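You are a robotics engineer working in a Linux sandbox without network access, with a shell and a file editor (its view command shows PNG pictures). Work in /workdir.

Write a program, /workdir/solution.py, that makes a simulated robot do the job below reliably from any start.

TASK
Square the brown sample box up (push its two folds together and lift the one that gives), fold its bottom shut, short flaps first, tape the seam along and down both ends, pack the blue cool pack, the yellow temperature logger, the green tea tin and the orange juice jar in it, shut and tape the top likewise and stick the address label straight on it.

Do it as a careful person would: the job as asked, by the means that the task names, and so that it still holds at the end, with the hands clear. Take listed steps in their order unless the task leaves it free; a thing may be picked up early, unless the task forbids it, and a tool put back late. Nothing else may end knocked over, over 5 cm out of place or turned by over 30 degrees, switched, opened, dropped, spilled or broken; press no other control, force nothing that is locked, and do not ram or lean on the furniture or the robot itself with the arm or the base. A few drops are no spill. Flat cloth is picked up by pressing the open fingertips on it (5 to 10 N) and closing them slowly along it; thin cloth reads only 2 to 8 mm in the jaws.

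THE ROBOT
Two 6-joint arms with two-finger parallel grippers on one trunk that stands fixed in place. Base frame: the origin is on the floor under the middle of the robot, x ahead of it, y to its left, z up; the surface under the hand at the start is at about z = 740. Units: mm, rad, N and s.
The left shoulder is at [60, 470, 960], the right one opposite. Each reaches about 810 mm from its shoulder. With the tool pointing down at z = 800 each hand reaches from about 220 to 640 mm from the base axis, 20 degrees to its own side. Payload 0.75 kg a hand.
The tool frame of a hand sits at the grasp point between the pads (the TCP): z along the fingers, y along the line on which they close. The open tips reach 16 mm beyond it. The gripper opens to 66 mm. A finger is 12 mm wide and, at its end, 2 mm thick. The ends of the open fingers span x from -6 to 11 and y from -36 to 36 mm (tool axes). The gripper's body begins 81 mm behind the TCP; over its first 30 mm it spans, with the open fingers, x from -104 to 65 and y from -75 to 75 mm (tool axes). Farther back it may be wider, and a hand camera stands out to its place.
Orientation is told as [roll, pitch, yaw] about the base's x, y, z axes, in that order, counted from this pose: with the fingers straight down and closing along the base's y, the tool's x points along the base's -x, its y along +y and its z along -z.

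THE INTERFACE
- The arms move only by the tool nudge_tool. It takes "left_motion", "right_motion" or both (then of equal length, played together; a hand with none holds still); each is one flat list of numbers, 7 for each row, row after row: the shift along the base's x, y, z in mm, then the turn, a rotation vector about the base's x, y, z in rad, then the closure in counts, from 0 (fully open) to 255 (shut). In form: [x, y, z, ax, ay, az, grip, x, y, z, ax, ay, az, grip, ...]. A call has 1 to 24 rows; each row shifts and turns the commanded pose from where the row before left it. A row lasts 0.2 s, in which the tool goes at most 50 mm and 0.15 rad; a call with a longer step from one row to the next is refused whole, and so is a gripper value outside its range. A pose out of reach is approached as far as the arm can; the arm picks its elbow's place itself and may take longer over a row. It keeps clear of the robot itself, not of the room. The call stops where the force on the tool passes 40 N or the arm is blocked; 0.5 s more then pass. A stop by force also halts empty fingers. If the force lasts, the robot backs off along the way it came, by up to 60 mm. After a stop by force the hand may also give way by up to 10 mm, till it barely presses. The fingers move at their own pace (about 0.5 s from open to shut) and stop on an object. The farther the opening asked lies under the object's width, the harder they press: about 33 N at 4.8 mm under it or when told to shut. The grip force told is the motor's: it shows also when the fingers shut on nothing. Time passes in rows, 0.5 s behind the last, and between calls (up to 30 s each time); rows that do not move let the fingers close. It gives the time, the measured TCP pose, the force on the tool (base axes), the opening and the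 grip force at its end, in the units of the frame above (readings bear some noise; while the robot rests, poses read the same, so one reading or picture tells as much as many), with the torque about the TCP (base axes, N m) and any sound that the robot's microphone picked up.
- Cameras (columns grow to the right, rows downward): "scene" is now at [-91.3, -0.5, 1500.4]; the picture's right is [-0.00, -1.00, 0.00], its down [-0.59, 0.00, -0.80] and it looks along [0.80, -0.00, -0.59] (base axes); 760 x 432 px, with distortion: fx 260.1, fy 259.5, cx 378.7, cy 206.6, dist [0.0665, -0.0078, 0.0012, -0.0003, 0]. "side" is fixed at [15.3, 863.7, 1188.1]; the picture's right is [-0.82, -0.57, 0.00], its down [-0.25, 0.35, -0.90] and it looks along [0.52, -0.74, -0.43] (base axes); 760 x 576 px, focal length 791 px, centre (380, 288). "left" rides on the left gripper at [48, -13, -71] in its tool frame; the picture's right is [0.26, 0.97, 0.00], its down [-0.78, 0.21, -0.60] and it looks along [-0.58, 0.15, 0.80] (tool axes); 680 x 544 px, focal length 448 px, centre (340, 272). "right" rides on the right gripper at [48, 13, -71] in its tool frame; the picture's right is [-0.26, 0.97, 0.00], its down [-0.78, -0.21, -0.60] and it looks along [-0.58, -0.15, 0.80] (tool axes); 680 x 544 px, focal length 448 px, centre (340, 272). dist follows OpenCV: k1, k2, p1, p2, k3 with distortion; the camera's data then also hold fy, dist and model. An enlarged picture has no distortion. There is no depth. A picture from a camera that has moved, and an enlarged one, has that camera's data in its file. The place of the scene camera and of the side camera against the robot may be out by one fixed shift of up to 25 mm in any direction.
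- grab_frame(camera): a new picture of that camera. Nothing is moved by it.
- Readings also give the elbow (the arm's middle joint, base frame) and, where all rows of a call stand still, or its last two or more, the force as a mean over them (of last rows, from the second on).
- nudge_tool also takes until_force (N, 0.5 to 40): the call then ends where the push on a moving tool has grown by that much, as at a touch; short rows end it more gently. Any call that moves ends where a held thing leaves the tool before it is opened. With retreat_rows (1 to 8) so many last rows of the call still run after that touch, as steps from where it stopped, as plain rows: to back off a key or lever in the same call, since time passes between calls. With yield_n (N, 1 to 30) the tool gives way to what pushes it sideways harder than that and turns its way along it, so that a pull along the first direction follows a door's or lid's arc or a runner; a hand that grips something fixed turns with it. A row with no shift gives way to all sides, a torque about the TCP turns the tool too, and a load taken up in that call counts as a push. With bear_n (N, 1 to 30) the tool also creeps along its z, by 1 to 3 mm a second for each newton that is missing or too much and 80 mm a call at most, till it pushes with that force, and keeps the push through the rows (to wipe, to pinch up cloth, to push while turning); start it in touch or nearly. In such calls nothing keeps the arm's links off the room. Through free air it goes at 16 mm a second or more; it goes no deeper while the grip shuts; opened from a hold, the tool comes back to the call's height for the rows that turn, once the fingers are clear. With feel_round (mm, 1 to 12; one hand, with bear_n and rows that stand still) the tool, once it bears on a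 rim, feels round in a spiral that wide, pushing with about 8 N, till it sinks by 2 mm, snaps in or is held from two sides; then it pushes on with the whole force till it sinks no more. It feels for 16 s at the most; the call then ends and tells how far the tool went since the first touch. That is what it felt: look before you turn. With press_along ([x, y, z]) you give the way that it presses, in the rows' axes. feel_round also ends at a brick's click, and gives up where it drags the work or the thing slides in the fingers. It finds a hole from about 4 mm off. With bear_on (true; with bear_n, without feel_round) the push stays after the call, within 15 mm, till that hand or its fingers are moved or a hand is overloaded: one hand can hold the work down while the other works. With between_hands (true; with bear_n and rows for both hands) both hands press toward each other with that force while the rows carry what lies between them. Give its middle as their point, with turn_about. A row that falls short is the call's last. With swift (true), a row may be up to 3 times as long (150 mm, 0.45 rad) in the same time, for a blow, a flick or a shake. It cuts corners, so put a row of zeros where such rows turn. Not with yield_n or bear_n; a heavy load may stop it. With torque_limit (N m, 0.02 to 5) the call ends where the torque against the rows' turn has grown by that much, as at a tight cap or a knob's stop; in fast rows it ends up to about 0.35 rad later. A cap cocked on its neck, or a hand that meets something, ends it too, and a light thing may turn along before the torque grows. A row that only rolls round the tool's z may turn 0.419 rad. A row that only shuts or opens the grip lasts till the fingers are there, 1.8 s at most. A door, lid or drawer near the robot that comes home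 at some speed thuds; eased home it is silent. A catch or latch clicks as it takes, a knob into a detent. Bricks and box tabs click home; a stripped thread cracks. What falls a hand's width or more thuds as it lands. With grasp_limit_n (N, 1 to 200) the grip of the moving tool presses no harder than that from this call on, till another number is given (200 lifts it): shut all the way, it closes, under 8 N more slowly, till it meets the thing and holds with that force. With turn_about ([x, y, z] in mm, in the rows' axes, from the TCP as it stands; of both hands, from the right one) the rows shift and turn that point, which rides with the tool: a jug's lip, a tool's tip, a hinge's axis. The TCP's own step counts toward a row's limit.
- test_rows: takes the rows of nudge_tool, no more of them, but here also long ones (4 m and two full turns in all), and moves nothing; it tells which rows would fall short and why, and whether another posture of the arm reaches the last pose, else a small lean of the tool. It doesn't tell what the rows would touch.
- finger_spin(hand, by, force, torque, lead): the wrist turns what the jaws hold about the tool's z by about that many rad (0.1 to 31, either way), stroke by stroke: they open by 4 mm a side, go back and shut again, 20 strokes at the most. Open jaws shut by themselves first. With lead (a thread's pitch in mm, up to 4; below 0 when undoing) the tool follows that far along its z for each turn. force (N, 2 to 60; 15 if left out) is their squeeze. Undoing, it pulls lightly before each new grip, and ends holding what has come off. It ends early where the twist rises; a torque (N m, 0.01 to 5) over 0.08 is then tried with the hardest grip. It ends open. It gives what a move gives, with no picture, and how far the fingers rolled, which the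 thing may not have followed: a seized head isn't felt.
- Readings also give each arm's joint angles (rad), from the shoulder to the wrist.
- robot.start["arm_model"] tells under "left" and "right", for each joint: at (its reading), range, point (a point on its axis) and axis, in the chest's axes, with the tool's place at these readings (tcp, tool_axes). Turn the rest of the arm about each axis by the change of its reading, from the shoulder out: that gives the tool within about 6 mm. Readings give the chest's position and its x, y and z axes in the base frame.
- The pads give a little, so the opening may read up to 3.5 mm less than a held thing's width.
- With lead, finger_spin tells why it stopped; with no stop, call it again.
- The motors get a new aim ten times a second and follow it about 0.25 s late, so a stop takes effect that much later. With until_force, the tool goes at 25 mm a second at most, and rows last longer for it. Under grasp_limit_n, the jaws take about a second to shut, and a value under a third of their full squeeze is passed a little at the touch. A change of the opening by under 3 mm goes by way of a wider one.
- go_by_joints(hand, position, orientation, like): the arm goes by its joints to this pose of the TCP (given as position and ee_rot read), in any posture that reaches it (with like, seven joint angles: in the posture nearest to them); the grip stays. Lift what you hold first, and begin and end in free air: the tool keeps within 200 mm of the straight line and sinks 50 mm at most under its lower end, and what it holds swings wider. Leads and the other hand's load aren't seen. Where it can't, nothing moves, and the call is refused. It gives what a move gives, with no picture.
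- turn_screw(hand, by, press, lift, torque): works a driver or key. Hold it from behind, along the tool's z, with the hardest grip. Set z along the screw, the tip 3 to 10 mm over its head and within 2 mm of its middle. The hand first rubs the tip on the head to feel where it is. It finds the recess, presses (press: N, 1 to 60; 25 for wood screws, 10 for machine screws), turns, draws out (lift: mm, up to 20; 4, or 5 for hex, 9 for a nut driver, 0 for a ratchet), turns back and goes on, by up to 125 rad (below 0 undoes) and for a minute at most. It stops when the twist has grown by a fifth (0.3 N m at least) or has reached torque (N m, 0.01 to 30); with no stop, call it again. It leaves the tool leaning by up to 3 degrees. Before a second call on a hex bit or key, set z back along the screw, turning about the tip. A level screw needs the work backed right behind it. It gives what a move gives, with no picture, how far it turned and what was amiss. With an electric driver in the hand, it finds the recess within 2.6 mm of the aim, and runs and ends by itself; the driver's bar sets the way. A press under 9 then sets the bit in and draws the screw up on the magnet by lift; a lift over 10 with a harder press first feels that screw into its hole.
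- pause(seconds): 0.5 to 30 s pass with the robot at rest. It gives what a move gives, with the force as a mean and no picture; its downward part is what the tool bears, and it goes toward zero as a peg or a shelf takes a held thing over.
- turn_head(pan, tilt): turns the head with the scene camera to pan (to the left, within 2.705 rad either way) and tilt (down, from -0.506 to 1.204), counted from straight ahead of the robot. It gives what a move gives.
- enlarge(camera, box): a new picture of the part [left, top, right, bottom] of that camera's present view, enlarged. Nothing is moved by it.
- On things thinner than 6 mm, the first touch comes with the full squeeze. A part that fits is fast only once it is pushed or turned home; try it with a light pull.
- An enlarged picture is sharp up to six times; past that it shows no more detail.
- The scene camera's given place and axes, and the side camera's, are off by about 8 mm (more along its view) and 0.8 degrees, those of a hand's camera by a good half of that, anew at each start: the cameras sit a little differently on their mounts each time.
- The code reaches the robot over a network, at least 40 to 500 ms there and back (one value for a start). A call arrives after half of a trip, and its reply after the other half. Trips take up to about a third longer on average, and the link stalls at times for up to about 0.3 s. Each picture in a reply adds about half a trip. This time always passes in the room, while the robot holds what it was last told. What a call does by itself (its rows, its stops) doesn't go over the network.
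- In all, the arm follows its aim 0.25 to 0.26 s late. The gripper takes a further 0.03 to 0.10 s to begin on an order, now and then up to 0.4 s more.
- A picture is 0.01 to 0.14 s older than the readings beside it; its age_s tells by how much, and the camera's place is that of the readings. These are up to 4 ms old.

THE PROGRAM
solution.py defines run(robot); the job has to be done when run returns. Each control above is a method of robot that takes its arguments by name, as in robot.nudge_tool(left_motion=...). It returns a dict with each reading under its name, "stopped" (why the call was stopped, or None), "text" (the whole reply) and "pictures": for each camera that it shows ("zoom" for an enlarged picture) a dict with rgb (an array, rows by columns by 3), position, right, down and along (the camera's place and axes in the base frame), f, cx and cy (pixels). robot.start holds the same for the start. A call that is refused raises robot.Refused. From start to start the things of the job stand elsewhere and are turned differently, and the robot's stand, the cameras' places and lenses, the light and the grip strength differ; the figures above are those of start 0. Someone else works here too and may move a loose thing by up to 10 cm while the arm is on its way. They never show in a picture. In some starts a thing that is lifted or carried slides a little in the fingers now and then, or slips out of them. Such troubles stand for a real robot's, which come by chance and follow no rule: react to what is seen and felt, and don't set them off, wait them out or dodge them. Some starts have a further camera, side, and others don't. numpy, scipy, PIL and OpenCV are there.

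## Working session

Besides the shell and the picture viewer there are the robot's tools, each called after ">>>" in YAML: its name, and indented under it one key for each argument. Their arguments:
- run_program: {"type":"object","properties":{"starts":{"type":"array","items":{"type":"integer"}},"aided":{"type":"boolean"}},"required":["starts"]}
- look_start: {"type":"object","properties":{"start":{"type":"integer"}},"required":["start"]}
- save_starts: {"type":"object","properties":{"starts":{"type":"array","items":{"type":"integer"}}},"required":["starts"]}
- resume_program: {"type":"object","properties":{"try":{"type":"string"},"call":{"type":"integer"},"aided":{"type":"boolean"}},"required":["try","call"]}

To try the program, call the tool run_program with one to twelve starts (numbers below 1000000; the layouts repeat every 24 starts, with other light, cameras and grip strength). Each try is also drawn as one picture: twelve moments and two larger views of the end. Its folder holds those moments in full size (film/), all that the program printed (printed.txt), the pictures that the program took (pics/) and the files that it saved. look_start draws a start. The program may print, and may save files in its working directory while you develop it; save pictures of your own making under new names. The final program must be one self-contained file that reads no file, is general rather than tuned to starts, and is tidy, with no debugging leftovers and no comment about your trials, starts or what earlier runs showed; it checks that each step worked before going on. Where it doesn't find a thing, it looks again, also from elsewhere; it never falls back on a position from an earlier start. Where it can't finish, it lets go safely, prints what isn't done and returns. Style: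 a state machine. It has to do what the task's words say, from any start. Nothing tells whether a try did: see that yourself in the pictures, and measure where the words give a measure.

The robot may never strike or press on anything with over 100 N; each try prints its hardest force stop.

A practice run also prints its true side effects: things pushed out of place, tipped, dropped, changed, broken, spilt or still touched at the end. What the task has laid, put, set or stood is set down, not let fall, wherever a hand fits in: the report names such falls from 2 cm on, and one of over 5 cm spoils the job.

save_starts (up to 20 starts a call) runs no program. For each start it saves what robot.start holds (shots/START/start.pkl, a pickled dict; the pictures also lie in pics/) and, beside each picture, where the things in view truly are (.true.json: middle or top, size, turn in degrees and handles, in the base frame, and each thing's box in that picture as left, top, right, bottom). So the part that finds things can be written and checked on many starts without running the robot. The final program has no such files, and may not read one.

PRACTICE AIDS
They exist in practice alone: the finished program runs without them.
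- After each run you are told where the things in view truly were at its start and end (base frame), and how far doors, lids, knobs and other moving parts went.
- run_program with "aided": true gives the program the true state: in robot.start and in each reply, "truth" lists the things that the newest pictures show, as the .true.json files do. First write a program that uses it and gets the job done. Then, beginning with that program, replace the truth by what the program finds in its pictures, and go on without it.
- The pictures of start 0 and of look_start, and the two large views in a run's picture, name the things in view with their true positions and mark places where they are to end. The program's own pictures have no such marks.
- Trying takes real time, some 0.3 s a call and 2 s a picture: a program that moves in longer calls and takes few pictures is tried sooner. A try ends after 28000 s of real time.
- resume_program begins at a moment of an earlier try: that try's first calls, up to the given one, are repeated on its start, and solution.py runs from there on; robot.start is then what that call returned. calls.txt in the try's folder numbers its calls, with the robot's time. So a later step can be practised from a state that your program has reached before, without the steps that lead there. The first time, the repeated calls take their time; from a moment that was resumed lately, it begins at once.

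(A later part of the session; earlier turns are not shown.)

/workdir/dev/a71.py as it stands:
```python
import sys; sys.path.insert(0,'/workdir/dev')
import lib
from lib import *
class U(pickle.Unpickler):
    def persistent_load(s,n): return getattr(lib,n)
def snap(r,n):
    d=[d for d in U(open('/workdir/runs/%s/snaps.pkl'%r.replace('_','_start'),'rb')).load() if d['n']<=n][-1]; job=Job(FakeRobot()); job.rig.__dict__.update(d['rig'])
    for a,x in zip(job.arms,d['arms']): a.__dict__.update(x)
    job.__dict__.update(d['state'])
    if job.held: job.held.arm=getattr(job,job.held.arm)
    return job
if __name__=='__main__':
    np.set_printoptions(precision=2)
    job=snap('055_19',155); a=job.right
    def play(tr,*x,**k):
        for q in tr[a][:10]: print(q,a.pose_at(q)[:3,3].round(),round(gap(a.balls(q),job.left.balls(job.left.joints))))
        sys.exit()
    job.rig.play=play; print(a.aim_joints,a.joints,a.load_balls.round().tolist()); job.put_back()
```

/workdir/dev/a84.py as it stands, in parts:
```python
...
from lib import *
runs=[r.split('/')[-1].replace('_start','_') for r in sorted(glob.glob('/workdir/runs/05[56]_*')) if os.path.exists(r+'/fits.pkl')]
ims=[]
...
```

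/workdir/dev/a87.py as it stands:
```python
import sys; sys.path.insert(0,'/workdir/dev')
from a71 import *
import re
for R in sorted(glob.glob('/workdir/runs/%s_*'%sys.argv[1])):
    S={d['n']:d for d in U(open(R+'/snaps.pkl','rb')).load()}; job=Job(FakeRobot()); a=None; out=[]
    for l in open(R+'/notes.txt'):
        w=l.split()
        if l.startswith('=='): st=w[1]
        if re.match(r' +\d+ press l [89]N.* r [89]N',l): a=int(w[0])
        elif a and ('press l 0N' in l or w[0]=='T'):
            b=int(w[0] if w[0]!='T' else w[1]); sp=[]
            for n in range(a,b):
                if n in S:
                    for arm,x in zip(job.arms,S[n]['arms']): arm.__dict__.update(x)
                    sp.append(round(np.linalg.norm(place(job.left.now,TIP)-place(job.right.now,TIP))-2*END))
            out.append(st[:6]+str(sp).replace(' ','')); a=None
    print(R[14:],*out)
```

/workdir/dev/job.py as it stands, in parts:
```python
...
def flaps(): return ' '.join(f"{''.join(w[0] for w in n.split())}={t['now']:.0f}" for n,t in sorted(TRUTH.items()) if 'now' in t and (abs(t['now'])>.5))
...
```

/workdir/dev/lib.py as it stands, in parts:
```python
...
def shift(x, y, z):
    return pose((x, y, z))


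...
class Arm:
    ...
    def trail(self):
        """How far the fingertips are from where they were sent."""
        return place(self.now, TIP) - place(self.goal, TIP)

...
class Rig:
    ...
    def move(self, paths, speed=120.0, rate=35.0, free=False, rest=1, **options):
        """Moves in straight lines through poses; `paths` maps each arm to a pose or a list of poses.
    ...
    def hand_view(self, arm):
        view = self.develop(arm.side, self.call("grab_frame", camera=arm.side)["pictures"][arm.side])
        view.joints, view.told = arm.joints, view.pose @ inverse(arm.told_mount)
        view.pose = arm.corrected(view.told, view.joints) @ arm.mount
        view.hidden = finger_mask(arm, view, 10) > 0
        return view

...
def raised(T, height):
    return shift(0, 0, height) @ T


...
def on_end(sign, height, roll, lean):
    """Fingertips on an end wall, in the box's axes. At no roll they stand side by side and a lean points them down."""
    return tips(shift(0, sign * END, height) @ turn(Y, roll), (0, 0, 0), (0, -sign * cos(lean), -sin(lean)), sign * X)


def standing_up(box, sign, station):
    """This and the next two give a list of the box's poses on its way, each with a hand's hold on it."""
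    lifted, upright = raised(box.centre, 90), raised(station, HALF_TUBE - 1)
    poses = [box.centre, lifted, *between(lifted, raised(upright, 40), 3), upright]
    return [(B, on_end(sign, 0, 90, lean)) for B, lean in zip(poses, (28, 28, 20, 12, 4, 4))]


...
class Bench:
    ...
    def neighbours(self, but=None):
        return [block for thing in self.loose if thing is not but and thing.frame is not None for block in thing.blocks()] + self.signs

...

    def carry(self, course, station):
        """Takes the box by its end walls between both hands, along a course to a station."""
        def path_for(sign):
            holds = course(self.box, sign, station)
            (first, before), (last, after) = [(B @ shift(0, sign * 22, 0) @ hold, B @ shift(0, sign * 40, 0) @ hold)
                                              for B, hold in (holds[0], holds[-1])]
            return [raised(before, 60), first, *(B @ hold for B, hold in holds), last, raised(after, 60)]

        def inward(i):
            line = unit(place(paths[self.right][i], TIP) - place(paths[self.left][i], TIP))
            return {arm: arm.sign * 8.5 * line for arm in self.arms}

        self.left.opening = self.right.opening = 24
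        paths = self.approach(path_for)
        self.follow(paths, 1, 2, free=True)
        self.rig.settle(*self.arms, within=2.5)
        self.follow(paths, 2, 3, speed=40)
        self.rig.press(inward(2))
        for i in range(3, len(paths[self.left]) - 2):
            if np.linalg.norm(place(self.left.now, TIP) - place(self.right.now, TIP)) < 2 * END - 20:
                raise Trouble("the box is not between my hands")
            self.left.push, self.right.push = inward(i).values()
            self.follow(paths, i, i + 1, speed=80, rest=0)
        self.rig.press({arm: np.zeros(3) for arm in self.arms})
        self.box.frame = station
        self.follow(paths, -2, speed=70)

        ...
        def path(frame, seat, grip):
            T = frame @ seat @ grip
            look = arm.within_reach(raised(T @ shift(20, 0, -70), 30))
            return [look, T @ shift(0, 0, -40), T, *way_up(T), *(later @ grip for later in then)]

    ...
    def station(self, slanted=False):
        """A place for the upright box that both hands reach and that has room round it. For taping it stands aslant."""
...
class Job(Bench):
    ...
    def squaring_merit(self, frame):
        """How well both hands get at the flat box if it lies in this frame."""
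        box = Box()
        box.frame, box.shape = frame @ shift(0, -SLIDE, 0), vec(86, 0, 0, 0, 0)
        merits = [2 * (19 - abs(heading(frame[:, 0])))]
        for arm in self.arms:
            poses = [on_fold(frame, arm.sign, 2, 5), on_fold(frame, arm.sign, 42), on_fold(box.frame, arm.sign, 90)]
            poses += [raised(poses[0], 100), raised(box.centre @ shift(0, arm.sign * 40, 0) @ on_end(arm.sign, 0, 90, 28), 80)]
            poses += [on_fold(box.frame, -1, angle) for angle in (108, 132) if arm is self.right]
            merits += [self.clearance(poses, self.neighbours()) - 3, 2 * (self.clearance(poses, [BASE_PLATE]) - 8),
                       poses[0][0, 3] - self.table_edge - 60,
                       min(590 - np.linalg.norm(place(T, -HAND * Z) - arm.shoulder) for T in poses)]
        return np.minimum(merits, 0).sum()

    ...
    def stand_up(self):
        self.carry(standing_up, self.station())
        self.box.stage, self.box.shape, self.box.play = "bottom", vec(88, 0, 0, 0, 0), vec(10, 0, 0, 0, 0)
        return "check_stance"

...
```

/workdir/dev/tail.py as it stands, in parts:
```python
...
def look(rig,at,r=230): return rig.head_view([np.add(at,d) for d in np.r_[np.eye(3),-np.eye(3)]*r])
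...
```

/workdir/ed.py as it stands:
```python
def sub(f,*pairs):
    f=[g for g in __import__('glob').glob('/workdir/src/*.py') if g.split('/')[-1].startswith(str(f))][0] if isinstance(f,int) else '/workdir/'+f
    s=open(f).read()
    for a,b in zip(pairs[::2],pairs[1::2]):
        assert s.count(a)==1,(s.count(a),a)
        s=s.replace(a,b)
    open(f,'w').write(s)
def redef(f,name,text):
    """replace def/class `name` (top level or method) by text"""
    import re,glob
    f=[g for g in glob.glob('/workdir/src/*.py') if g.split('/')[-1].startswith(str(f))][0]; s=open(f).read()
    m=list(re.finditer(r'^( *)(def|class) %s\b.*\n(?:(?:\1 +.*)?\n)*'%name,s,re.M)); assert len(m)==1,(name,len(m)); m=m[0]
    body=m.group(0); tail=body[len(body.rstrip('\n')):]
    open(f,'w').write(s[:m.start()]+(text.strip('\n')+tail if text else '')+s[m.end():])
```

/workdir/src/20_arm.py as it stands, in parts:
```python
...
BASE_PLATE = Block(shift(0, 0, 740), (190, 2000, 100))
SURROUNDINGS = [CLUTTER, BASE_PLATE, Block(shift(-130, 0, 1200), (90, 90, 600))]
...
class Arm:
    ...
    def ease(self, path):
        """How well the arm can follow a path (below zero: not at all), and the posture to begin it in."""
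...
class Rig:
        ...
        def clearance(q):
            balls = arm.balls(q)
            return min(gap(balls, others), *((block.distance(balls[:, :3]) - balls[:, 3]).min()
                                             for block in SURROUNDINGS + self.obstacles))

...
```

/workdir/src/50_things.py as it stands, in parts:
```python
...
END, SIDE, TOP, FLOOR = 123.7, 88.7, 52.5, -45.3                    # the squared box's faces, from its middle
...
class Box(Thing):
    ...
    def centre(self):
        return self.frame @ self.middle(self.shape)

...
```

```bash
cd /workdir && awk '/== square_up/{f=1} /== fold_short/{exit} f' runs/056_start10/notes.txt | cut -c1-190 | head -60; ./lg 056_10 72 81 | cut -c1-195
```

```text
== square_up lying call 56 t 82 cpu 11
  58 see box q 0.94  [390.   -1.8] 13.7 [2. 0. 0. 0. 0.] br[-4.7 85.1 -0.5] ba[  5.3 -85.1  -0.1] le[  2.3 120.3  -0.2] bw=178 lw=2
    63 press l 19N off [ 1.1 -0.6 -1.2] F [-13.2  26.8   2.7] r 20N off [ 0.9 -0.5 -0.2] F [  2.  -23.    3.1]
  74 see box q 0.83  [ 420.7 -125. ] 14.7 [91.4  0.   0.   0.   0. ] br[-86.7  -3.    0.2] ba[86.3  1.1  0.1] le[  0.3 121.2  -0.9] ri[   0.3 -122.1    1. ] bw=89 lw=91 rw=91
== stand_up lying call 75 t 131 cpu 13
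  77 see box q 0.83  [ 420.6 -124.5] 14.7 [91.2  0.   0.   0.   0. ] br[-86.7  -3.2   0.2] ba[86.3  1.   0.1] le[  0.3 121.   -1. ] ri[   0.3 -122.3    1. ] bw=89 lw=91 rw=91
    81 press l 8N off [2.4 0.7 1.2] F [-7.4 18.1  4.8] r 8N off [ 3.  -5.7 -0.1] F [  5.5 -14.3  -3.3]
    87 press l 0N off [ 1.9 -0.8  2.2] F [-4.8  0.3  4.1] r 0N off [-1.1  0.3 -0.7] F [-1.7 -1.2  3.9]
== check_stance bottom call 89 t 154 cpu 13
== stand_up lying call 92 t 161 cpu 15
  96 see box q 0.84  [ 381.1 -106.4] 4.3 [91.5  0.   0.   0.   0. ] br[-86.7  -3.2   0.1] ba[86.3  1.8 -0.3] le[  0.3 121.2  -0.8] ri[   0.3 -122.6    0.7] bw=88 lw=92 rw=92
    99 press l 8N off [3.5 2.3 0.4] F [-8.3 23.8  5.2] r 8N off [ 3.1 -3.9 -1.6] F [ -1.9 -21.2   7.4]
    105 press l 0N off [ 0.  -0.3  0.7] F [-2.1  0.5  1.3] r 0N off [-3.1  5.9  9.1] F [-4.8  2.  10.3]
== check_stance bottom call 107 t 186 cpu 16
== stand_up lying call 112 t 198 cpu 18
  114 see box q 0.86  [ 352.6 -124.7] -4.3 [92.9  0.   0.   0.   0. ] br[-86.6  -3.7   0.9] ba[86.4  4.4  0.4] le[ -0.6 122.7  -0.2] ri[   0.4 -121.9    1.5] bw=87 lw=93 rw=93
    117 press l 8N off [2.4 3.  1.2] F [-6.  24.7  6.8] r 8N off [ 4.2 -3.4 -0.9] F [ -7.  -20.5   8.6]
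    123 press l 0N off [ 0.3 -0.1  2. ] F [-3.3  1.6  3.3] r 0N off [2.  4.8 4.8] F [-1.5  0.1  4.2]
== check_stance bottom call 125 t 219 cpu 19
== stand_up lying call 128 t 226 cpu 21
  132 see box q 0.89  [ 351.6 -122. ] 2.4 [92.9  0.   0.   0.   0. ] br[-86.6  -6.3  -0.1] ba[86.4  4.7  0.3] le[ -0.6 120.8  -1.1] ri[   0.4 -122.4    1.3] bw=87 lw=93 rw=93
    135 press l 8N off [ 4.3  2.6 -0.3] F [-7.5 24.2  8. ] r 8N off [ 4.6 -3.5 -1. ] F [  0.6 -20.1   1.4]
  ! 140 ['stopped in row 3 (left hand): the force on the tool passed its limit at 44 N (the readings are from after the stop); the commanded pose is now the measured one']
  T 140 stand_up stopped in row 3 (left hand): the force on the tool passed its limit at 44 N (the readings are from after the stop); the commanded pose is now the measured one
== check_stance lying call 146 t 262 cpu 22
== stand_up lying call 149 t 266 cpu 23
  151 see box q 0.80  [378.6 -32.3] 3.6 [93.5  0.   0.   0.   0. ] br[-86.5  -5.2  -0.4] ba[86.5  4.8 -0.2] le[ -0.5 122.1  -1.1] ri[   0.5 -121.5    0.5] bw=87 lw=93 rw=93
    154 press l 8N off [0.9 1.8 0.2] F [-8.1 20.7  7.5] r 8N off [ 4.1 -3.9  2.2] F [ -1.8 -17.7   4.9]
    160 press l 0N off [ 2.4 -0.5  1.3] F [-4.8  1.9  4.4] r 0N off [ 0.3 -1.9  0.4] F [-3.7 -2.4  2.4]
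== check_stance bottom call 162 t 288 cpu 24
72 128 l tip [351.1 164.5 912.3] off [1.3 1.3 4.5] r[-0.5 -0.2  0.1] F[ 2.4 -2.  -2.2] w66 q4 0.72 | r tip [ 453.6 -261.2  909.9] off [ 0.8 -0.9  3.5] r[ 0.1 -0.1 -0. ] F[ 4.4  2.4 -1. ] w66 q4 1
73 130 l tip [351.1 164.6 912.5] off [1.3 1.3 4.7] r[-0.5 -0.2  0.1] F[ 1.2 -1.1 -3.1] w66 q4 0.72 | r tip [ 460.  -284.6  980.4] off [1.3 0.  4. ] r[-0.1 -0.2 -0.2] F[ 0.1  0.2 -4.1] w66 q4 1.42
75 131 l tip [351.2 164.7 912.7] off [1.4 1.4 4.9] r[-0.5 -0.2  0.1] F[ 2.  -1.9 -2.3] w66 q4 0.72 | r tip [ 460.1 -284.4  981.5] off [1.4 0.2 5.1] r[-0.1 -0.3 -0.2] F[ 0.5  0.4 -3.6] w66 q4 1.42
76 135 l tip [374.7  34.9 888.9] off [-4.  -0.4  0.2] r[ 0.1 -0.1  0.1] F[-3.8  3.6  1.7] w24 q4 0.61 | r tip [ 460.8 -283.1  889.4] off [-0.9 -1.8  0.7] r[-0.2 -0.2  0.2] F[0.9 0.3 1.6] w24 q4 1
78 137 l tip [385.6  19.9 828.7] off [ 2.5  1.8 -0. ] r[-0.3  0.2 -0. ] F[-3.5  3.9  2. ] w24 q4 0.69 | r tip [ 456.8 -262.3  829.6] off [-0.3  1.4  0.9] r[0.2 0.2 0. ] F[ 0.9 -0.2  2.1] w24 q4 1
79 138 l tip [383.9  18.3 827.8] off [ 0.8  0.3 -0.9] r[ 0.1 -0.4 -0. ] F[-0.7  1.5  0.1] w24 q4 0.68 | r tip [ 456.7 -262.2  829.1] off [-0.4  1.5  0.4] r[ 0.1  0.3 -0.1] F[ 0.8 -1.3  2.4] w24 q
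80 140 l tip [390.2  -2.1 830.1] off [1.5 1.1 1.4] r[-0.3  0.1  0.1] F[-7.2  9.4  3.9] w24 q4 0.64 | r tip [ 453.9 -247.5  828.6] off [ 2.3 -5.1 -0.1] r[-0.2  0.2 -0.4] F[ 4.9 -5.2 -3.6] w24 q4 1
81 141 l tip [391.1  -2.5 829.9] off [2.4 0.7 1.2] r[0.  0.  0.2] F[-7.4 18.1  4.8] w24 q4 0.63 | r tip [ 454.6 -248.1  828.6] off [ 3.  -5.7 -0.1] r[-0.6 -0.1 -0.7] F[  5.5 -14.3  -3.3] w24 q4 1
```

```bash
cd /workdir && grep -c "== stand_up" runs/04*/notes.txt runs/05[01]*/notes.txt | grep -v ":0" | tr '\n' ' '; cat dev/x1.py; sed -n 1,200p dev/tail.py | grep -n "^def \|^class " 
```

```text
runs/040_start0/notes.txt:1 runs/040_start3/notes.txt:1 runs/040_start9/notes.txt:1 runs/042_start3/notes.txt:1 runs/045_start0/notes.txt:1 runs/045_start3/notes.txt:1 runs/045_start9/notes.txt:1 runs/047_start0/notes.txt:1 runs/047_start3/notes.txt:1 runs/047_start6/notes.txt:1 runs/047_start9/notes.txt:1 runs/050_start0/notes.txt:1 runs/050_start2/notes.txt:1 runs/050_start4/notes.txt:1 runs/050_start5/notes.txt:1 runs/050_start6/notes.txt:1 runs/050_start7/notes.txt:1 runs/050_start8/notes.txt:1 runs/051_start0/notes.txt:1 runs/051_start1/notes.txt:1 runs/051_start2/notes.txt:1 runs/051_start4/notes.txt:1 runs/051_start5/notes.txt:1 runs/051_start6/notes.txt:1 runs/051_start7/notes.txt:2 _ct=Job.check_tape
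def _c(s):
    try: _ct(s)
    except Trouble as e: print('TAPE',e)
    return 'done'
_c.__name__='check_tape'; Job.check_tape=_c
def start_hook(job): job.state='check_gun'
6:def note(*a): print(*a,file=NOTE)
8:def _logged(self,name,**k):
19:def keep(view,tag):
22:def _armstate(s): return {a.side:dict(now=a.now,joints=a.joints,width=a.width,mount=a.mount) for a in s.arms}
23:def _a(s,arm,*a,**k): v=_hv(s,arm,*a,**k); v.arms=_armstate(s); keep(v,f'{s.n:04d}_{arm.side}'); return v
24:def _b(s,*a,**k): v=_hd(s,*a,**k); v.arms=_armstate(s); keep(v,f'{s.n:04d}_head'); return v
26:def side(rig,at,r=230,tag='side'):
29:def look(rig,at,r=230): return rig.head_view([np.add(at,d) for d in np.r_[np.eye(3),-np.eye(3)]*r])
30:def tr(tag=''):
35:def show(rig,arm,tag=''):
40:def _snap(rig):
43:def _p(rig,*a,**k):
47:def mark(rig,tag,/,**state):
49:class _P(pickle.Pickler):
51:class _U(pickle.Unpickler):
53:def snaps(f): return _U(open(f,'rb')).load()
54:def apply_snap(rig,d):
59:def restore(robot):
71:def run(robot):
```

```bash
cd /workdir && sed -n 26,34p dev/tail.py; cat > dev/x1.py <<'E'
def start_hook(job):
    rig=job.rig; ims=[]
    for dz in (0,6,6,10,20):
        if dz: rig.move({a:raised(a.goal,dz) for a in rig.arms},speed=30)
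        v=look(rig,job.box.centre[:3,3],170); print(dz,[np.round(a.trail(),1) for a in rig.arms],[a.force for a in rig.arms],TRUTH['left wall']['centre'],flaps())
    for a in rig.arms: rig.hand_view(a)
    job.state='done'
E
./b dev/job.py dev/x1.py
```

```text
def side(rig,at,r=230,tag='side'):
    w=View(rig.sidepic); px=w.project([np.add(at,d) for d in np.r_[np.eye(3),-np.eye(3)]*r]); c=px.mean(0); h=np.ptp(px,axis=0).max()/2*vec(1.15,.87); h=np.minimum(h,(380,288)); c=np.clip(c,h,vec(760,576)-h)
    v=View(rig.call('enlarge',camera='side',box=[int(x) for x in (*(c-h),*(c+h))])['pictures']['zoom']); keep(v,f'{rig.n:04d}_{tag}'); return v
def look(rig,at,r=230): return rig.head_view([np.add(at,d) for d in np.r_[np.eye(3),-np.eye(3)]*r])
def tr(tag=''):
    s=' '.join(f"{''.join(w[0] for w in n.split())}={t['now']:.0f}" for n,t in sorted(TRUTH.items()) if 'now' in t)
    for n in ('brown sample box','red tape gun'):
        if n in TRUTH: t=TRUTH[n]; s+=f" | {n[-3:]} {[int(x) for x in t['centre']]} yaw {t['yaw']:.0f} tilt {t['tilt']}"
    print('  truth',tag,s)
```

>>> resume_program:
  try: "056_start10"
  call: 81
  aided: true

```text
start 10: the program ran to its end; ended at 148 s after 11 calls; force stops 0; side effects: parcel right is still touched; parcel left is still touched; picture: runs/062_start10/film.png
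truly, at the start (base frame, mm): brown sample box middle [400.0, 33.0, 742.0], turned -76.0 degrees; blue cool pack middle [594.0, 260.0, 752.0], turned 79.0 degrees; brown sample box inside top [356.0, 23.0, 828.0], turned -76.0 degrees; yellow temperature logger middle [446.0, 345.0, 750.0], turned 122.0 degrees; green tea tin middle [291.0, 262.0, 760.0], turned -93.0 degrees; orange juice jar middle [383.0, 221.0, 770.0], turned 175.0 degrees; address label middle [436.0, -540.0, 815.0], turned -90.0 degrees; brown sample box back bottom flap middle [349.0, -154.0, 752.0], turned to 0.0 degrees (shut 90.0, open 0.0); brown sample box back wall middle [440.0, -132.0, 752.0], turned to 178.0 degrees (shut 90.0, open 0.0); brown sample box front bottom flap middle [309.0, 11.0, 742.0], turned to 0.0 degrees (shut 90.0, open 0.0); brown sample box left bottom flap middle [304.0, 46.0, 749.0], turned to 0.0 degrees (shut 90.0, open 0.0); brown sample box left wall middle [391.0, 68.0, 749.0], turned to 2.0 degrees (shut 90.0, open 0.0); brown sample box back top flap middle [531.0, -109.0, 752.0], turned to 0.0 degrees (shut 90.0, open 0.0); brown sample box front top flap middle [491.0, 56.0, 742.0], turned to 0.0 degrees (shut 90.0, open 0.0); brown sample box left top flap middle [479.0, 89.0, 749.0], turned to 0.0 degrees (shut 90.0, open 0.0); red tape gun middle [485.0, -348.0, 769.0], turned -6.0 degrees
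truly, at the end (base frame, mm): brown sample box middle [403.0, -76.0, 762.0], turned -75.0 degrees; blue cool pack middle [594.0, 260.0, 752.0], turned 79.0 degrees; brown sample box inside top [355.0, -74.0, 847.0], turned -75.0 degrees; yellow temperature logger middle [446.0, 345.0, 750.0], turned 122.0 degrees; green tea tin middle [291.0, 262.0, 760.0], turned -93.0 degrees; orange juice jar middle [383.0, 221.0, 770.0], turned 175.0 degrees; address label middle [436.0, -540.0, 815.0], turned -90.0 degrees; brown sample box right wall middle [440.0, -219.0, 863.0], turned to 61.6 degrees (shut 90.0, open 0.0); brown sample box left wall middle [378.0, 13.0, 825.0], turned to 61.6 degrees (shut 90.0, open 0.0); brown sample box right bottom flap middle [354.0, -242.0, 861.0], turned to 0.1 degrees (shut 90.0, open 0.0); brown sample box right top flap middle [527.0, -195.0, 864.0], turned to -0.0 degrees (shut 90.0, open 0.0); brown sample box left bottom flap middle [291.0, -10.0, 824.0], turned to 0.0 degrees (shut 90.0, open 0.0); brown sample box left top flap middle [465.0, 37.0, 827.0], turned to 0.0 degrees (shut 90.0, open 0.0); brown sample box back wall middle [415.0, -130.0, 926.0], turned to 118.4 degrees (shut 90.0, open 0.0); brown sample box back bottom flap middle [325.0, -154.0, 925.0], turned to 0.0 degrees (shut 90.0, open 0.0); brown sample box back top flap middle [506.0, -105.0, 927.0], turned to 0.0 degrees (shut 90.0, open 0.0)
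truly, parts that move: brown sample box back bottom flap turns from 90 (shut) to 0 (open) degrees: 0 at the start, 0 to 0 on the way, 0 at the end; brown sample box back wall turns from 90 (shut) to 0 (open) degrees: 178 at the start, 45 to 178 on the way, 118.4 at the end; brown sample box front bottom flap turns from 90 (shut) to 0 (open) degrees: 0 at the start, 0 to 0.4 on the way, 0.4 at the end; brown sample box left bottom flap turns from 90 (shut) to 0 (open) degrees: 0 at the start, 0 to 0 on the way, 0 at the end; brown sample box left wall turns from 90 (shut) to 0 (open) degrees: 2 at the start, 2 to 135 on the way, 61.6 at the end; brown sample box back top flap turns from 90 (shut) to 0 (open) degrees: 0 at the start, 0 to 0 on the way, 0 at the end; brown sample box front top flap turns from 90 (shut) to 0 (open) degrees: 0 at the start, 0 to 0.5 on the way, 0.4 at the end; brown sample box left top flap turns from 90 (shut) to 0 (open) degrees: 0 at the start, 0 to 0 on the way, 0 at the end
0 [array([2.4, 0.7, 1.2]), array([ 3. , -5.7, -0.1])] [array([-7.4, 18.1,  4.8]), array([  5.5, -14.3,  -3.3])] [384.0, -1.0, 829.0] bw=90 lw=90 rw=90
6 [array([3.1, 0.5, 0. ]), array([ 2.1, -4.7, -1.9])] [array([ 1.6,  6.5, -5.1]), array([ 6.3, -9.7, -4.1])] [384.0, 2.0, 834.0] bw=107 lw=73 rw=73
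6 [array([-0.2, -4.1,  5.9]), array([-4.3,  6.8, -1.9])] [array([ 3. , -1.4, -4.5]), array([ 6.8, -0.7, -4.8])] [379.0, 6.0, 825.0] bw=119 lw=61 rw=61
10 [array([-0.9, -4.8,  4.5]), array([-4.5,  7.5, -1.3])] [array([ 1.8, -0.2, -5.6]), array([ 4.2, -1.4, -3.9])] [378.0, 8.0, 825.0] bw=120 lw=60 rw=60
20 [array([-1.5, -4.8,  2.5]), array([-3.3,  7.4, -2. ])] [array([-1.1,  2.2, -5.5]), array([ 3.8, -0.7, -4.1])] [378.0, 13.0, 825.0] bw=118 lw=62 rw=62
ended in done lying call 92
real 10 cpu 2
```

```bash
cd /workdir && sed -n 1,40p src/20_arm.py; cat > dev/a88.py <<'E'
import sys; sys.path.insert(0,'/workdir/dev')
from a71 import *
J=[]
for R in sorted(glob.glob('/workdir/runs/05[56]_*')):
    n=[int(l.split()[4]) for l in open(R+'/notes.txt') if l.startswith('== stand_up')]
    if n: J.append((R[14:],snap(R[14:].replace('_start','_'),n[0])))
for roll in (55,65,75,90,105,115,125):
    o=[]
    for name,job in J:
        r=[]
        for arm in job.arms:
            s=arm.sign; H=[(B,on_end(s,0,roll,lean)) for (B,_),lean in zip(standing_up(job.box,s,job.station()),(28,28,20,12,4,4))]
            P=[raised(H[0][0]@shift(0,s*40,0)@H[0][1],60),H[0][0]@shift(0,s*22,0)@H[0][1]]+[B@h for B,h in H]+[H[-1][0]@shift(0,s*22,0)@H[-1][1],raised(H[-1][0]@shift(0,s*40,0)@H[-1][1],60)]
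            r+=[arm.ease(P)[0]*100,job.clearance(P,job.neighbours()),job.clearance(P,[BASE_PLATE]),job.clearance(P,SURROUNDINGS[:1])]
        o.append(r)
    o=np.array(o); print(roll,o.min(0),np.median(o,axis=0))
E
python3 dev/a88.py
```

```text
# ---------------------------------------------------------------- the arms

SHOULDER = vec(60, -470, 960)
UPPER_ARM, UPPER_ARM_BEND, FOREARM, HAND = 305.85, 0.196, 300.0, 199.8
JOINT_LOW = vec(-3.0, -1.75, 0.42, -3.0, -1.75, -3.0)
JOINT_HIGH = vec(3.0, 1.19, 3.0, 3.0, 2.12, 3.0)
DEAD_BAND = np.radians([0.17, 1.12, 0.4, 0.18, 0.25, 0.25])
DROOP = np.radians([0.3, 0.22, 0.16, 0.4, 0.4, 2.0])            # rad per N m of the arm's own weight
SOFTNESS = np.radians([0.36, 0.5, 0.19, 0.7, 0.32, 4.2])        # rad per N m of a load
SWEEP = vec(500, 500, 400, 200, 220, 100)                       # mm that the hand goes for one rad
SHORTFALL = vec(0.01, 0.015, 0.1, 0.06, 0.04, 0.2)              # by so much a joint may fall short at its end
WRIST_BEND = 0.22                                               # rows do not lead a straighter wrist well
OPENING = 66.0
TIP = vec(4, 0, 16)                                             # middle of the fingertips, tool axes
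HAND_BALLS = np.array([(x, s * y, z, radius) for s in (1, -1) for x, y, z, radius in (
    (4, 30, 6, 10), (8, 40, -20, 18), (10, 45, -52, 24), (0, 50, -100, 30), (52, 6, -78, 15), (-82, 6, -102, 27),
    (0, 8, -135, 38), (0, 8, -195, 40))], float)
CLUTTER = Block(on_table(0, 0, 0), (2000, 2000, 78))             # all that lies about on the table
BASE_PLATE = Block(shift(0, 0, 740), (190, 2000, 100))
SURROUNDINGS = [CLUTTER, BASE_PLATE, Block(shift(-130, 0, 1200), (90, 90, 600))]


def about_z(a):
    return np.array([[np.cos(a), -np.sin(a), 0], [np.sin(a), np.cos(a), 0], [0, 0, 1]])


def about_y(a):
    return np.array([[np.cos(a), 0, np.sin(a)], [0, 1, 0], [-np.sin(a), 0, np.cos(a)]])


def room(track):
    """How far (rad) the joints stay from their ends along a track; below zero it is out of reach."""
    return min((track - JOINT_LOW).min(), (JOINT_HIGH - track).min())


def wrist_turn(a, b):
    """If the wrist straightens between two postures: those just before and after, alike in all other joints."""
    if a[4] * b[4] >= 0:
        return ()
    straight = a + (b - a) * a[4] / (a[4] - b[4])
55 [ 17.4  11.3  23.7 -19.4  22.8  16.   51.5 -19.4] [ 21.   47.6  66.2 -19.3  23.6  17.3 114.9 -19.3]
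65 [ 14.4   5.1  30.9 -12.1  22.   10.5  57.9 -12.1] [ 21.   42.1  72.2 -12.1  23.7  17.7 113.3 -12.1]
75 [ 14.5   0.5  41.3 -16.9  20.9   6.1  67.4 -16.9] [ 21.   37.1  81.1 -16.9  23.8  16.1 113.4 -16.9]
90 [ 15.4  -3.7  59.9 -21.7  23.3   1.3  85.3 -21.7] [ 28.3  32.3  98.2 -21.7  24.6  11.3 125.6 -21.7]
105 [ 14.2  -4.7  77.6 -23.1  24.1   0.3  98.1 -23.1] [ 28.5  28.8 116.2 -23.1  25.1   9.9 135.3 -23.1]
115 [  5.7  -2.3  85.8 -22.1  23.9   2.1 106.3 -22.1] [ 28.1  24.4 120.  -22.1  25.2   8.1 138.8 -22.1]
125 [ -5.3 -10.5  94.5 -27.5  17.7  -5.5 115.1 -27.5] [ 27.8  22.7 123.5 -27.5  25.3   4.  135.2 -27.5]
```

```bash
cd /workdir && python3 - <<'E'
from ed import *
sub(55,'''    return [(B, on_end(sign, 0, 90, lean)) for B, lean in zip(poses, (28, 28, 20, 12, 4, 4))]''','''    return [(B, on_end(sign, 0, 60, lean)) for B, lean in zip(poses, (28, 28, 20, 12, 4, 4))]    # aslant they keep it square''')
sub(60,'on_end(arm.sign, 0, 90, 28)','on_end(arm.sign, 0, 60, 28)',
'def carry(self, course, station):','def carry(self, course, station, opening=24):',
'        self.left.opening = self.right.opening = 24\n','        self.left.opening = self.right.opening = opening\n',
'< 2 * END - 20:','< 2 * END - 7:',
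'self.carry(standing_up, self.station())','self.carry(standing_up, self.station(), 50)')
E
cat > dev/x1.py <<'E'
STOP='fold_short_flaps'
E
./b dev/job.py dev/x1.py; awk '/== fold_long/{f=1} /== hold_shut/{exit} f' runs/056_start13/notes.txt | cut -c1-190; grep "== stand_up" runs/055_start7/notes.txt runs/056_start3/notes.txt
```

```text
== fold_long_flaps bottom call 89 t 196 cpu 16
  90 see box q 0.85  [374.2   8.3] 2.0 [90.  0.  0. 88. 88.] br[-87.6   1.3  -5.3] ba[85.5 -0.2 -0.3] le[  0.4 123.1  -3.3] ri[  -2.5 -121.    -3.3] bw=90 lbf=86 lw=90 rbf=86 rtf=1 rw=90
  96 see box q 0.74  [373.8   8.2] 2.0 [90.  0.  0. 88. 88.] br[-87.3   1.3  -5.3] ba[85.8 -0.1 -0.3] le[  0.7 123.2  -3.3] ri[  -2.2 -121.    -3.3] bw=90 lbf=86 lw=90 rbf=86 rtf=1 rw=90
    100 press l 8N off [ 3.8  3.9 -0.7] F [-7.2 19.2  1.2] r 8N off [ 3.7 -5.6 -4.3] F [ -2.9 -19.2   2.4]
    106 press l 0N off [-2.6 -0.6 -2.6] F [0.2 0.  1.9] r 0N off [ 6.4 -4.1  1.4] F [ 2.9 -1.4  2.3]
  108 see box q 0.94  [350.9 -49.2] 53.1 [86.4  0.   0.  88.  88. ] br[-84.8   3.9  -1.3] ba[88.3 -5.9 -1.3] le[  4.3 120.9  -1.3] ri[   0.6 -123.2   -1.3] bw=92 lbf=85 lw=88 rbf=85 rw=88
  114 see box q 0.90  [350.9 -49.2] 53.2 [86.3  0.   0.  88.  88. ] br[-84.8   4.   -1.3] ba[88.3 -6.1 -1.3] le[  4.5 120.9  -1.3] ri[   0.4 -123.3   -1.3] bw=92 lbf=85 lw=88 rbf=85 rw=88
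    117 press l 8N off [-2.6 -0.8 -1.6] F [-12.5  10.1   0.2] r 8N off [ 5.1 -4.1 -0.1] F [11.8 -5.4 -2.4]
    123 press l 0N off [-2.  -2.  10.4] F [-7.8  9.7 15.3] r 0N off [ 7.6 -2.9 11.1] F [ 1.1 -3.3  9.3]
  125 see box q 0.87  [378.5 -34.9] 44.9 [86.9  0.   0.  88.  88. ] br[-85.1   3.   -1.3] ba[88.8 -4.9 -1.3] le[  4.1 120.6  -1.3] ri[  -0.4 -122.6   -1.3] bw=92 lbf=85 lw=88 rbf=85 rw=88
  127 see box q 0.85  [378.5 -34.9] 45.0 [87.  0.  0. 88. 88.] br[-85.    3.   -1.3] ba[88.8 -4.9 -1.3] le[  4.2 120.6  -1.3] ri[  -0.4 -122.6   -1.3] bw=92 lbf=85 lw=88 rbf=85 rw=88
    130 press l 8N off [-2.  -0.3 -1.1] F [-13.4  12.1  -0.7] r 8N off [ 5.4 -4.2  1. ] F [17.1 -7.3 -3.2]
    136 press l 0N off [-2.1 -3.4 10.7] F [-4.   7.4 15.8] r 0N off [ 7.7 -4.1 11. ] F [ 1.  -4.9 10.1]
  138 see box q 0.91  [373.5 -26.6] 47.5 [86.1  0.   0.  88.  88. ] br[-84.4   3.   -1.3] ba[89.3 -5.7 -1.3] le[  4.6 121.1  -1.3] ri[  -0.4 -123.    -1.3] bw=92 lbf=85 lw=88 rbf=85 rw=88
  M 139 short flap 0.00
  M 139 short flap 0.04
  144 see box q 0.88  [373.5 -26.4] 47.4 [86.8  0.   0.  88.  88. ] br[-84.6   2.7  -1.3] ba[89.1 -5.6 -1.3] le[  4.1 120.9  -1.3] ri[  -0.3 -123.1   -1.3] btf=2 bw=92 lbf=85 lw=88 rbf=85 rw
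  M 146 trail [10.2  6.6  5.6]
  M 146 trail [ 0.1 -2.5  0.2]
  M 147 trail [ 1.9 -2.2  8.3]
  M 147 trail [4.4 0.2 7.6]
    148 press l 7N off [-1.3 -4.  -2.8] F [-0.4  1.5 13.8] r 7N off [ 4.2 -1.1 -2.6] F [ 0.9 -0.3 14.5]
runs/055_start7/notes.txt:== stand_up lying call 74 t 157 cpu 11
runs/055_start7/notes.txt:== stand_up lying call 91 t 192 cpu 14
runs/056_start3/notes.txt:== stand_up lying call 76 t 156 cpu 14
```

>>> resume_program:
  try: "056_start10"
  call: 75
  aided: true

```text
start 10: the program ran to its end; ended at 179 s after 26 calls; force stops 0; side effects: none; picture: runs/063_start10/film.png
truly, at the start (base frame, mm): brown sample box middle [400.0, 33.0, 742.0], turned -76.0 degrees; blue cool pack middle [594.0, 260.0, 752.0], turned 79.0 degrees; brown sample box inside top [356.0, 23.0, 828.0], turned -76.0 degrees; yellow temperature logger middle [446.0, 345.0, 750.0], turned 122.0 degrees; green tea tin middle [291.0, 262.0, 760.0], turned -93.0 degrees; orange juice jar middle [383.0, 221.0, 770.0], turned 175.0 degrees; address label middle [436.0, -540.0, 815.0], turned -90.0 degrees; brown sample box back bottom flap middle [349.0, -154.0, 752.0], turned to 0.0 degrees (shut 90.0, open 0.0); brown sample box back wall middle [440.0, -132.0, 752.0], turned to 178.0 degrees (shut 90.0, open 0.0); brown sample box front bottom flap middle [309.0, 11.0, 742.0], turned to 0.0 degrees (shut 90.0, open 0.0); brown sample box left bottom flap middle [304.0, 46.0, 749.0], turned to 0.0 degrees (shut 90.0, open 0.0); brown sample box left wall middle [391.0, 68.0, 749.0], turned to 2.0 degrees (shut 90.0, open 0.0); brown sample box back top flap middle [531.0, -109.0, 752.0], turned to 0.0 degrees (shut 90.0, open 0.0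); brown sample box front top flap middle [491.0, 56.0, 742.0], turned to 0.0 degrees (shut 90.0, open 0.0); brown sample box left top flap middle [479.0, 89.0, 749.0], turned to 0.0 degrees (shut 90.0, open 0.0); red tape gun middle [485.0, -348.0, 769.0], turned -6.0 degrees
truly, at the end (base frame, mm): brown sample box middle [282.0, 5.0, 876.0], turned -89.0 degrees; blue cool pack middle [594.0, 260.0, 752.0], turned 79.0 degrees; brown sample box inside top [369.0, 6.0, 921.0], turned -89.0 degrees; yellow temperature logger middle [446.0, 345.0, 750.0], turned 122.0 degrees; green tea tin middle [291.0, 262.0, 760.0], turned -93.0 degrees; orange juice jar middle [383.0, 221.0, 770.0], turned 175.0 degrees; address label middle [436.0, -540.0, 815.0], turned -90.0 degrees; label feeder middle [462.0, -540.0, 777.0], turned -90.0 degrees; brown sample box left bottom flap middle [367.0, 128.0, 966.0], turned to 0.0 degrees (shut 90.0, open 0.0); brown sample box right bottom flap middle [370.0, -115.0, 966.0], turned to 0.1 degrees (shut 90.0, open 0.0); red tape gun middle [486.0, -348.0, 769.0], turned -7.0 degrees; brown sample box left wall middle [367.0, 128.0, 876.0], turned to 90.0 degrees (shut 90.0, open 0.0); brown sample box right wall middle [370.0, -115.0, 876.0], turned to 90.0 degrees (shut 90.0, open 0.0)
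truly, parts that move: brown sample box back bottom flap turns from 90 (shut) to 0 (open) degrees: 0 at the start, 0 to 0 on the way, 0 at the end; brown sample box back wall turns from 90 (shut) to 0 (open) degrees: 178 at the start, 45 to 178 on the way, 90 at the end; brown sample box front bottom flap turns from 90 (shut) to 0 (open) degrees: 0 at the start, 0 to 0.4 on the way, 0.4 at the end; brown sample box left bottom flap turns from 90 (shut) to 0 (open) degrees: 0 at the start, 0 to 0 on the way, 0 at the end; brown sample box left wall turns from 90 (shut) to 0 (open) degrees: 2 at the start, 2 to 135 on the way, 90 at the end; brown sample box back top flap turns from 90 (shut) to 0 (open) degrees: 0 at the start, 0 to 0.1 on the way, 0.1 at the end; brown sample box front top flap turns from 90 (shut) to 0 (open) degrees: 0 at the start, 0 to 0.5 on the way, 0.4 at the end; brown sample box left top flap turns from 90 (shut) to 0 (open) degrees: 0 at the start, 0 to 0 on the way, 0 at the end
ended in fold_short_flaps bottom call 101
real 29 cpu 5
```

```bash
cd /workdir && cut -c1-190 runs/063_start10/notes.txt; python3 dev/a87.py 063; ./lg 063_10 80 88 | cut -c1-195; ./tw 063_10 88 99 "left wall"
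```

```text
== stand_up lying call 75 t 131 cpu 2
  82 see box q 0.83  [ 420.6 -124.5] 14.6 [91.2  0.   0.   0.   0. ] br[-86.7  -3.3   0.2] ba[86.3  0.8  0.1] le[  0.3 120.9  -0.8] ri[   0.3 -122.4    0.8] bw=89 lw=91 rw=91
    85 press l 8N off [1.5 0.6 0.2] F [-8.3 18.2  4.9] r 8N off [ 5.  -4.9  0.9] F [  8.  -14.1  -3.5]
    91 press l 0N off [ 3.1  1.1 -1.3] F [-3.3  3.7  1.7] r 0N off [ 3.7 -0.1  0.5] F [ 0.8 -2.6  0.5]
== check_stance bottom call 93 t 162 cpu 3
063_start10 stand_[6,5,4,3,1,1]
81 145 l tip [376.8  32.  890.7] off [-1.8 -3.4  2. ] r[-0.1 -0.1 -0.2] F[-2.5  1.3  2.3] w50 q4 -0.46 | r tip [ 461.  -281.   887.4] off [-0.7  0.4 -1.3] r[-0.1  0.2 -0.1] F[1.2 1.1 2.5] w50 q4 
83 147 l tip [383.7  18.5 830.1] off [0.4 0.2 1.4] r[ 0.3 -0.1  0.3] F[-2.6  4.2  3.1] w50 q4 -0.57 | r tip [ 455.  -262.6  827.9] off [-2.   1.1 -0.8] r[0.  0.2 0.2] F[-0.7 -0.4  2.6] w50 q4 -1.
84 148 l tip [390.3  -1.9 828.6] off [ 1.4  1.1 -0.1] r[-0.2  0.1  0.3] F[-6.7 12.   5.7] w50 q4 -0.54 | r tip [ 455.5 -247.   829.2] off [ 4.1 -4.6  0.5] r[-0.2 -0.6 -0.6] F[ 7.4 -6.7 -5.5] w50 
85 150 l tip [390.3  -2.5 828.8] off [1.5 0.6 0.2] r[ 0.  -0.3 -0.3] F[-8.3 18.2  4.9] w50 q4 -0.53 | r tip [ 456.4 -247.3  829.6] off [ 5.  -4.9  0.9] r[-0.4 -0.9 -0.6] F[  8.  -14.1  -3.5] w50 
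86 152 l tip [390.6  -3.7 913.2] off [ 1.8 -0.7 -5.4] r[ 0.3 -0.2 -0.4] F[-3.1 10.9 -4.9] w50 q4 -0.31 | r tip [ 456.2 -247.2  917.7] off [ 4.9 -4.8 -1. ] r[-0.4 -0.5 -0.5] F[  3.8 -10.1  -4.4] w
87 153 l tip [384.3  40.1 920.2] off [ 0.3  0.2 -3.4] r[ 0.2 -0.3 -0.3] F[-1.9  9.7  1.8] w50 q4 -0.64 | r tip [ 430.5 -207.   910.8] off [ 3.6 -3.5 -1.3] r[-0.3 -0.4 -0.3] F[ -4.  -11.8   0.5] w
88 155 l tip [381.6  82.6 920.8] off [ 0.9  0.4 -2. ] r[-0.2  0.1  0.1] F[-1.7 10.1  2.8] w50 q4 -1.04 | r tip [ 403.5 -166.3  910.3] off [ 2.8 -2.3 -1. ] r[-0.2 -0.3 -0.2] F[  3.7 -11.8   0.4] wTraceback (most recent call last):
  File "/workdir/./tw", line 11, in <module>
    if a.endswith(w): s+=f" | {w[-4:]} {[round(x) for x in t['centre']]} yaw {t['yaw']:.0f} tilt {t['tilt']}"
                                                                              ~^^^^^^^
KeyError: 'yaw'
```

```bash
cd /workdir && ./lg 056_13 100 106 | cut -c1-195; ./lg 056_13 116 124 | cut -c1-195; for r in runs/056_*; do awk '/== fold_long/{f=1} /== hold_shut/{exit} f' $r/notes.txt | grep -A1 "press l 0N" | cut -c1-110; done
```

```text
100 222 l tip [373.4 135.8 901.6] off [ 3.8  3.9 -0.7] r[ 0.2 -0.5  0.1] F[-7.2 19.2  1.2] w24 q4 1.61 | r tip [ 381.9 -121.   895. ] off [ 3.7 -5.6 -4.3] r[-0.3  0.9 -1. ] F[ -2.9 -19.2   2.4] w
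101 223 l tip [373.3 136.6 913.9] off [ 3.8  4.7 -3.4] r[ 0.5 -0.2  0. ] F[-1.  13.4 -3.6] w24 q4 1.64 | r tip [ 382.  -119.8  912.5] off [ 3.8 -4.4 -1.8] r[ 0.1  0.7 -0.7] F[ -1.6 -13.7  -6.2] w
102 225 l tip [336.1 116.4 918.1] off [3.8 3.5 0.8] r[ 0.3 -1.  -0.8] F[ 3.4  8.6 -1.2] w24 q4 1.33 | r tip [ 412.9 -127.   911.5] off [ 2.7 -5.1 -2.8] r[-0.7  0.  -0.8] F[ -3.5 -15.5   0.9] w24 
103 226 l tip [299.6  85.6 918.4] off [1.3 1.1 1.1] r[ 0.  -0.5 -0.7] F[-0.7  6.5 -0.5] w24 q4 1.00 | r tip [ 444.9 -123.7  911. ] off [ 5.9 -4.8 -3.3] r[-0.3 -0.6 -0.6] F[ -0.1 -13.5   0.9] w24 
104 228 l tip [268.9  46.3 918.6] off [-0.9 -1.6  1.3] r[-0.1 -0.3 -0.8] F[-5.   3.   0.4] w24 q4 0.64 | r tip [ 467.1 -114.2  912.8] off [ 5.  -6.4 -1.5] r[-0.3 -0.5 -0.7] F[  1.4 -11.    1. ] w
105 230 l tip [268.4  46.3 901.9] off [-1.5 -1.5  0.6] r[-0.1 -0.3 -0.5] F[-5.2  6.7  4. ] w24 q4 0.61 | r tip [ 470.2 -110.9  909.3] off [ 8.1 -3.  11. ] r[ 1.3 -1.2 -0.9] F[ 9.5 -5.4  8.5] w25 
106 231 l tip [267.3  47.3 898.7] off [-2.6 -0.6 -2.6] r[ 0.2 -0.2 -0.3] F[0.2 0.  1.9] w24 q4 0.60 | r tip [ 468.5 -111.9  899.7] off [ 6.4 -4.1  1.4] r[ 0.3 -0.4 -0.9] F[ 2.9 -1.4  2.3] w24 q4 
116 257 l tip [249.5  25.  899.9] off [-2.3  0.  -2.4] r[ 0.4  0.1 -0.7] F[-6.4  6.7  0.8] w24 q4 -0.41 | r tip [ 454.9 -127.6  899. ] off [ 5.  -4.3 -0.3] r[-0.3  0.1 -0.7] F[10.1  0.3 -3.4] w24
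117 258 l tip [249.3  24.2 900.7] off [-2.6 -0.8 -1.6] r[ 0.1  0.1 -1. ] F[-12.5  10.1   0.2] w24 q4 -0.41 | r tip [ 455.  -127.4  899.2] off [ 5.1 -4.1 -0.1] r[ 0.  -0.3 -1.1] F[11.8 -5.4 -2.4] 
118 260 l tip [250.5  23.9 916.1] off [-1.3 -1.1 -1.2] r[-0.2  0.3 -0.4] F[-10.8   7.   -3.1] w24 q4 -0.43 | r tip [ 454.8 -128.1  911.6] off [ 4.9 -4.7 -2.7] r[-0.5  0.1 -1.2] F[ 7.9 -7.5 -4. ] 
119 261 l tip [258.4  31.4 919.9] off [ 0.5 -1.2  2.6] r[-0.6  0.  -0.2] F[-4.6  0.8 -1.9] w24 q4 -0.46 | r tip [ 458.3 -124.9  911.8] off [ 4.3 -6.7 -2.5] r[-0.3 -0.2 -0.8] F[  1.9 -11.1   0.3] 
120 262 l tip [264.1  38.5 919.9] off [ 0.3 -1.7  2.6] r[-0.7  0.4  0.1] F[-4.4  0.6 -1.8] w24 q4 -0.49 | r tip [ 462.1 -119.9  911.6] off [ 4.1 -6.8 -2.7] r[-0.4 -0.4 -0.7] F[  1.6 -10.3   0.8] 
121 263 l tip [270.7  47.6 919.3] off [ 0.8 -0.2  2. ] r[-0.6 -0.1  0.1] F[-4.3  2.4 -2.2] w24 q4 -0.52 | r tip [ 465.7 -114.1  911.7] off [ 3.6 -6.3 -2.6] r[-0.3 -0.2 -0.7] F[  1.1 -12.3   0.9] 
122 264 l tip [268.8  46.7 911.9] off [-1.1 -1.1 10.6] r[-1.6 -0.1 -0.5] F[-11.8  15.4  15.7] w25 q4 -0.52 | r tip [ 469.2 -110.4  909.6] off [ 7.1 -2.5 11.3] r[ 1.1 -1.1 -1. ] F[ 9.9 -9.8 10.9] 
123 266 l tip [267.9  45.8 911.7] off [-2.  -2.  10.4] r[-1.6 -0.1 -0.2] F[-7.8  9.7 15.3] w25 q4 -0.51 | r tip [ 469.7 -110.7  909.4] off [ 7.6 -2.9 11.1] r[ 1.2 -0.7 -1.2] F[ 1.1 -3.3  9.3] w25
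124 269 l tip [240.6  74.  964.6] off [1.8 0.9 3.3] r[-0.3 -0.3 -0.1] F[-1.3 -0.7 -4.9] w24 q4 -0.56 | r tip [ 494.3 -133.5  956.3] off [ 1.1 -0.5 -2. ] r[ 0.   0.5 -0.3] F[-2.5  0.5 -3.7] w24 q4
    188 press l 0N off [-1.9  1.  -4.1] F [-3.2  2.8  2.9] r 0N off [ 6.  -4.9  2.4] F [ 2.1 -1.9  2.6]
  190 see box q 0.87  [352.5 -34. ] 53.1 [86.3  0.   0.  88.  88. ] br[-85.7   3.7  -1.3] ba[88.  -6.9 -1.3] l
    114 press l 0N off [-3.2 -0.5 -4.4] F [-1.6  0.9  3. ] r 0N off [ 6.2 -4.1  4.2] F [ 3.9 -0.9  1.9]
  116 see box q 0.82  [390.6 -26.6] 49.9 [90.5  0.   0.  88.  88. ] br[-86.8  -3.7  -1.3] ba[87.4 -0.1 -1.3] l
    113 press l 0N off [-3.4 -0.3 -3.2] F [-1.1  1.7  1.8] r 0N off [ 5.4 -4.9  1.3] F [ 4.3 -1.   3.2]
  115 see box q 0.83  [359.7 -36.4] 53.7 [86.5  0.   0.  88.  88. ] br[-86.1   3.2  -1.3] ba[87.6 -7.3 -1.3] l
    106 press l 0N off [-2.6 -0.6 -2.6] F [0.2 0.  1.9] r 0N off [ 6.4 -4.1  1.4] F [ 2.9 -1.4  2.3]
  108 see box q 0.94  [350.9 -49.2] 53.1 [86.4  0.   0.  88.  88. ] br[-84.8   3.9  -1.3] ba[88.3 -5.9 -1.3] l
--
    123 press l 0N off [-2.  -2.  10.4] F [-7.8  9.7 15.3] r 0N off [ 7.6 -2.9 11.1] F [ 1.1 -3.3  9.3]
  125 see box q 0.87  [378.5 -34.9] 44.9 [86.9  0.   0.  88.  88. ] br[-85.1   3.   -1.3] ba[88.8 -4.9 -1.3] l
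--
    136 press l 0N off [-2.1 -3.4 10.7] F [-4.   7.4 15.8] r 0N off [ 7.7 -4.1 11. ] F [ 1.  -4.9 10.1]
  138 see box q 0.91  [373.5 -26.6] 47.5 [86.1  0.   0.  88.  88. ] br[-84.4   3.   -1.3] ba[89.3 -5.7 -1.3] l
    117 press l 0N off [-2.1 -3.  11.2] F [-7.3  8.3 17.2] r 0N off [ 9.4 -1.9 11.5] F [ 0.8 -3.1  5.8]
  119 see box q 0.74  [352.3  48.2] 62.2 [86.  0.  0. 88. 88.] br[-86.9   6.6  -1.3] ba[86.5 -6.9 -1.3] le[  4
    123 press l 0N off [-2.8  0.2 -4.3] F [-2.8  0.9  0.4] r 0N off [ 6.6 -2.8  5.4] F [4.  0.3 2.1]
  125 see box q 0.64  [354.4  48.8] 63.7 [86.3  0.   0.  88.  88. ] br[-88.    2.8  -1.3] ba[85.4 -7.9 -1.3] l
    113 press l 0N off [-3.7  0.1 -4.5] F [-2.   2.   2.9] r 0N off [ 5.3 -5.8  0.2] F [ 0.9 -3.1  2. ]
  115 see box q 0.66  [391.2 -36.8] 53.9 [85.5  0.   0.  88.  88. ] br[-85.9   5.2  -1.3] ba[87.1 -7.  -1.3] l
    117 press l 0N off [-2.8  0.8 -3.6] F [-3.2  1.9  1.4] r 0N off [ 5.3 -2.6  4.9] F [3.6 0.1 1.5]
  119 see box q 0.94  [364.6  19.2] 59.0 [86.2  0.   0.  88.  88. ] br[-86.8   2.3  -1.3] ba[86.6 -6.6 -1.3] l
```

```bash
cd /workdir && cat > dev/x1.py <<'E'
def start_hook(job):
    rig=job.rig
    def L(t):
        v=look(rig,job.box.centre[:3,3],170); print(t,*[np.round(a.trail(),1) for a in rig.arms],*[a.force for a in rig.arms],*[TRUTH[n]['centre'] for n in ('left wall','right wall','back wall') if n in TRUTH],flaps())
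    L(0)
    for a in rig.arms: rig.hand_view(a)
    for d in ((0,0,15),(5,6,0),(5,6,0),(5,6,0),(0,0,-16)):
        rig.move({a:shift(*d)@a.goal for a in rig.arms},speed=80,rest=0); L(d)
    job.state='done'
E
./b dev/job.py dev/x1.py
```

```text
(no output)
```

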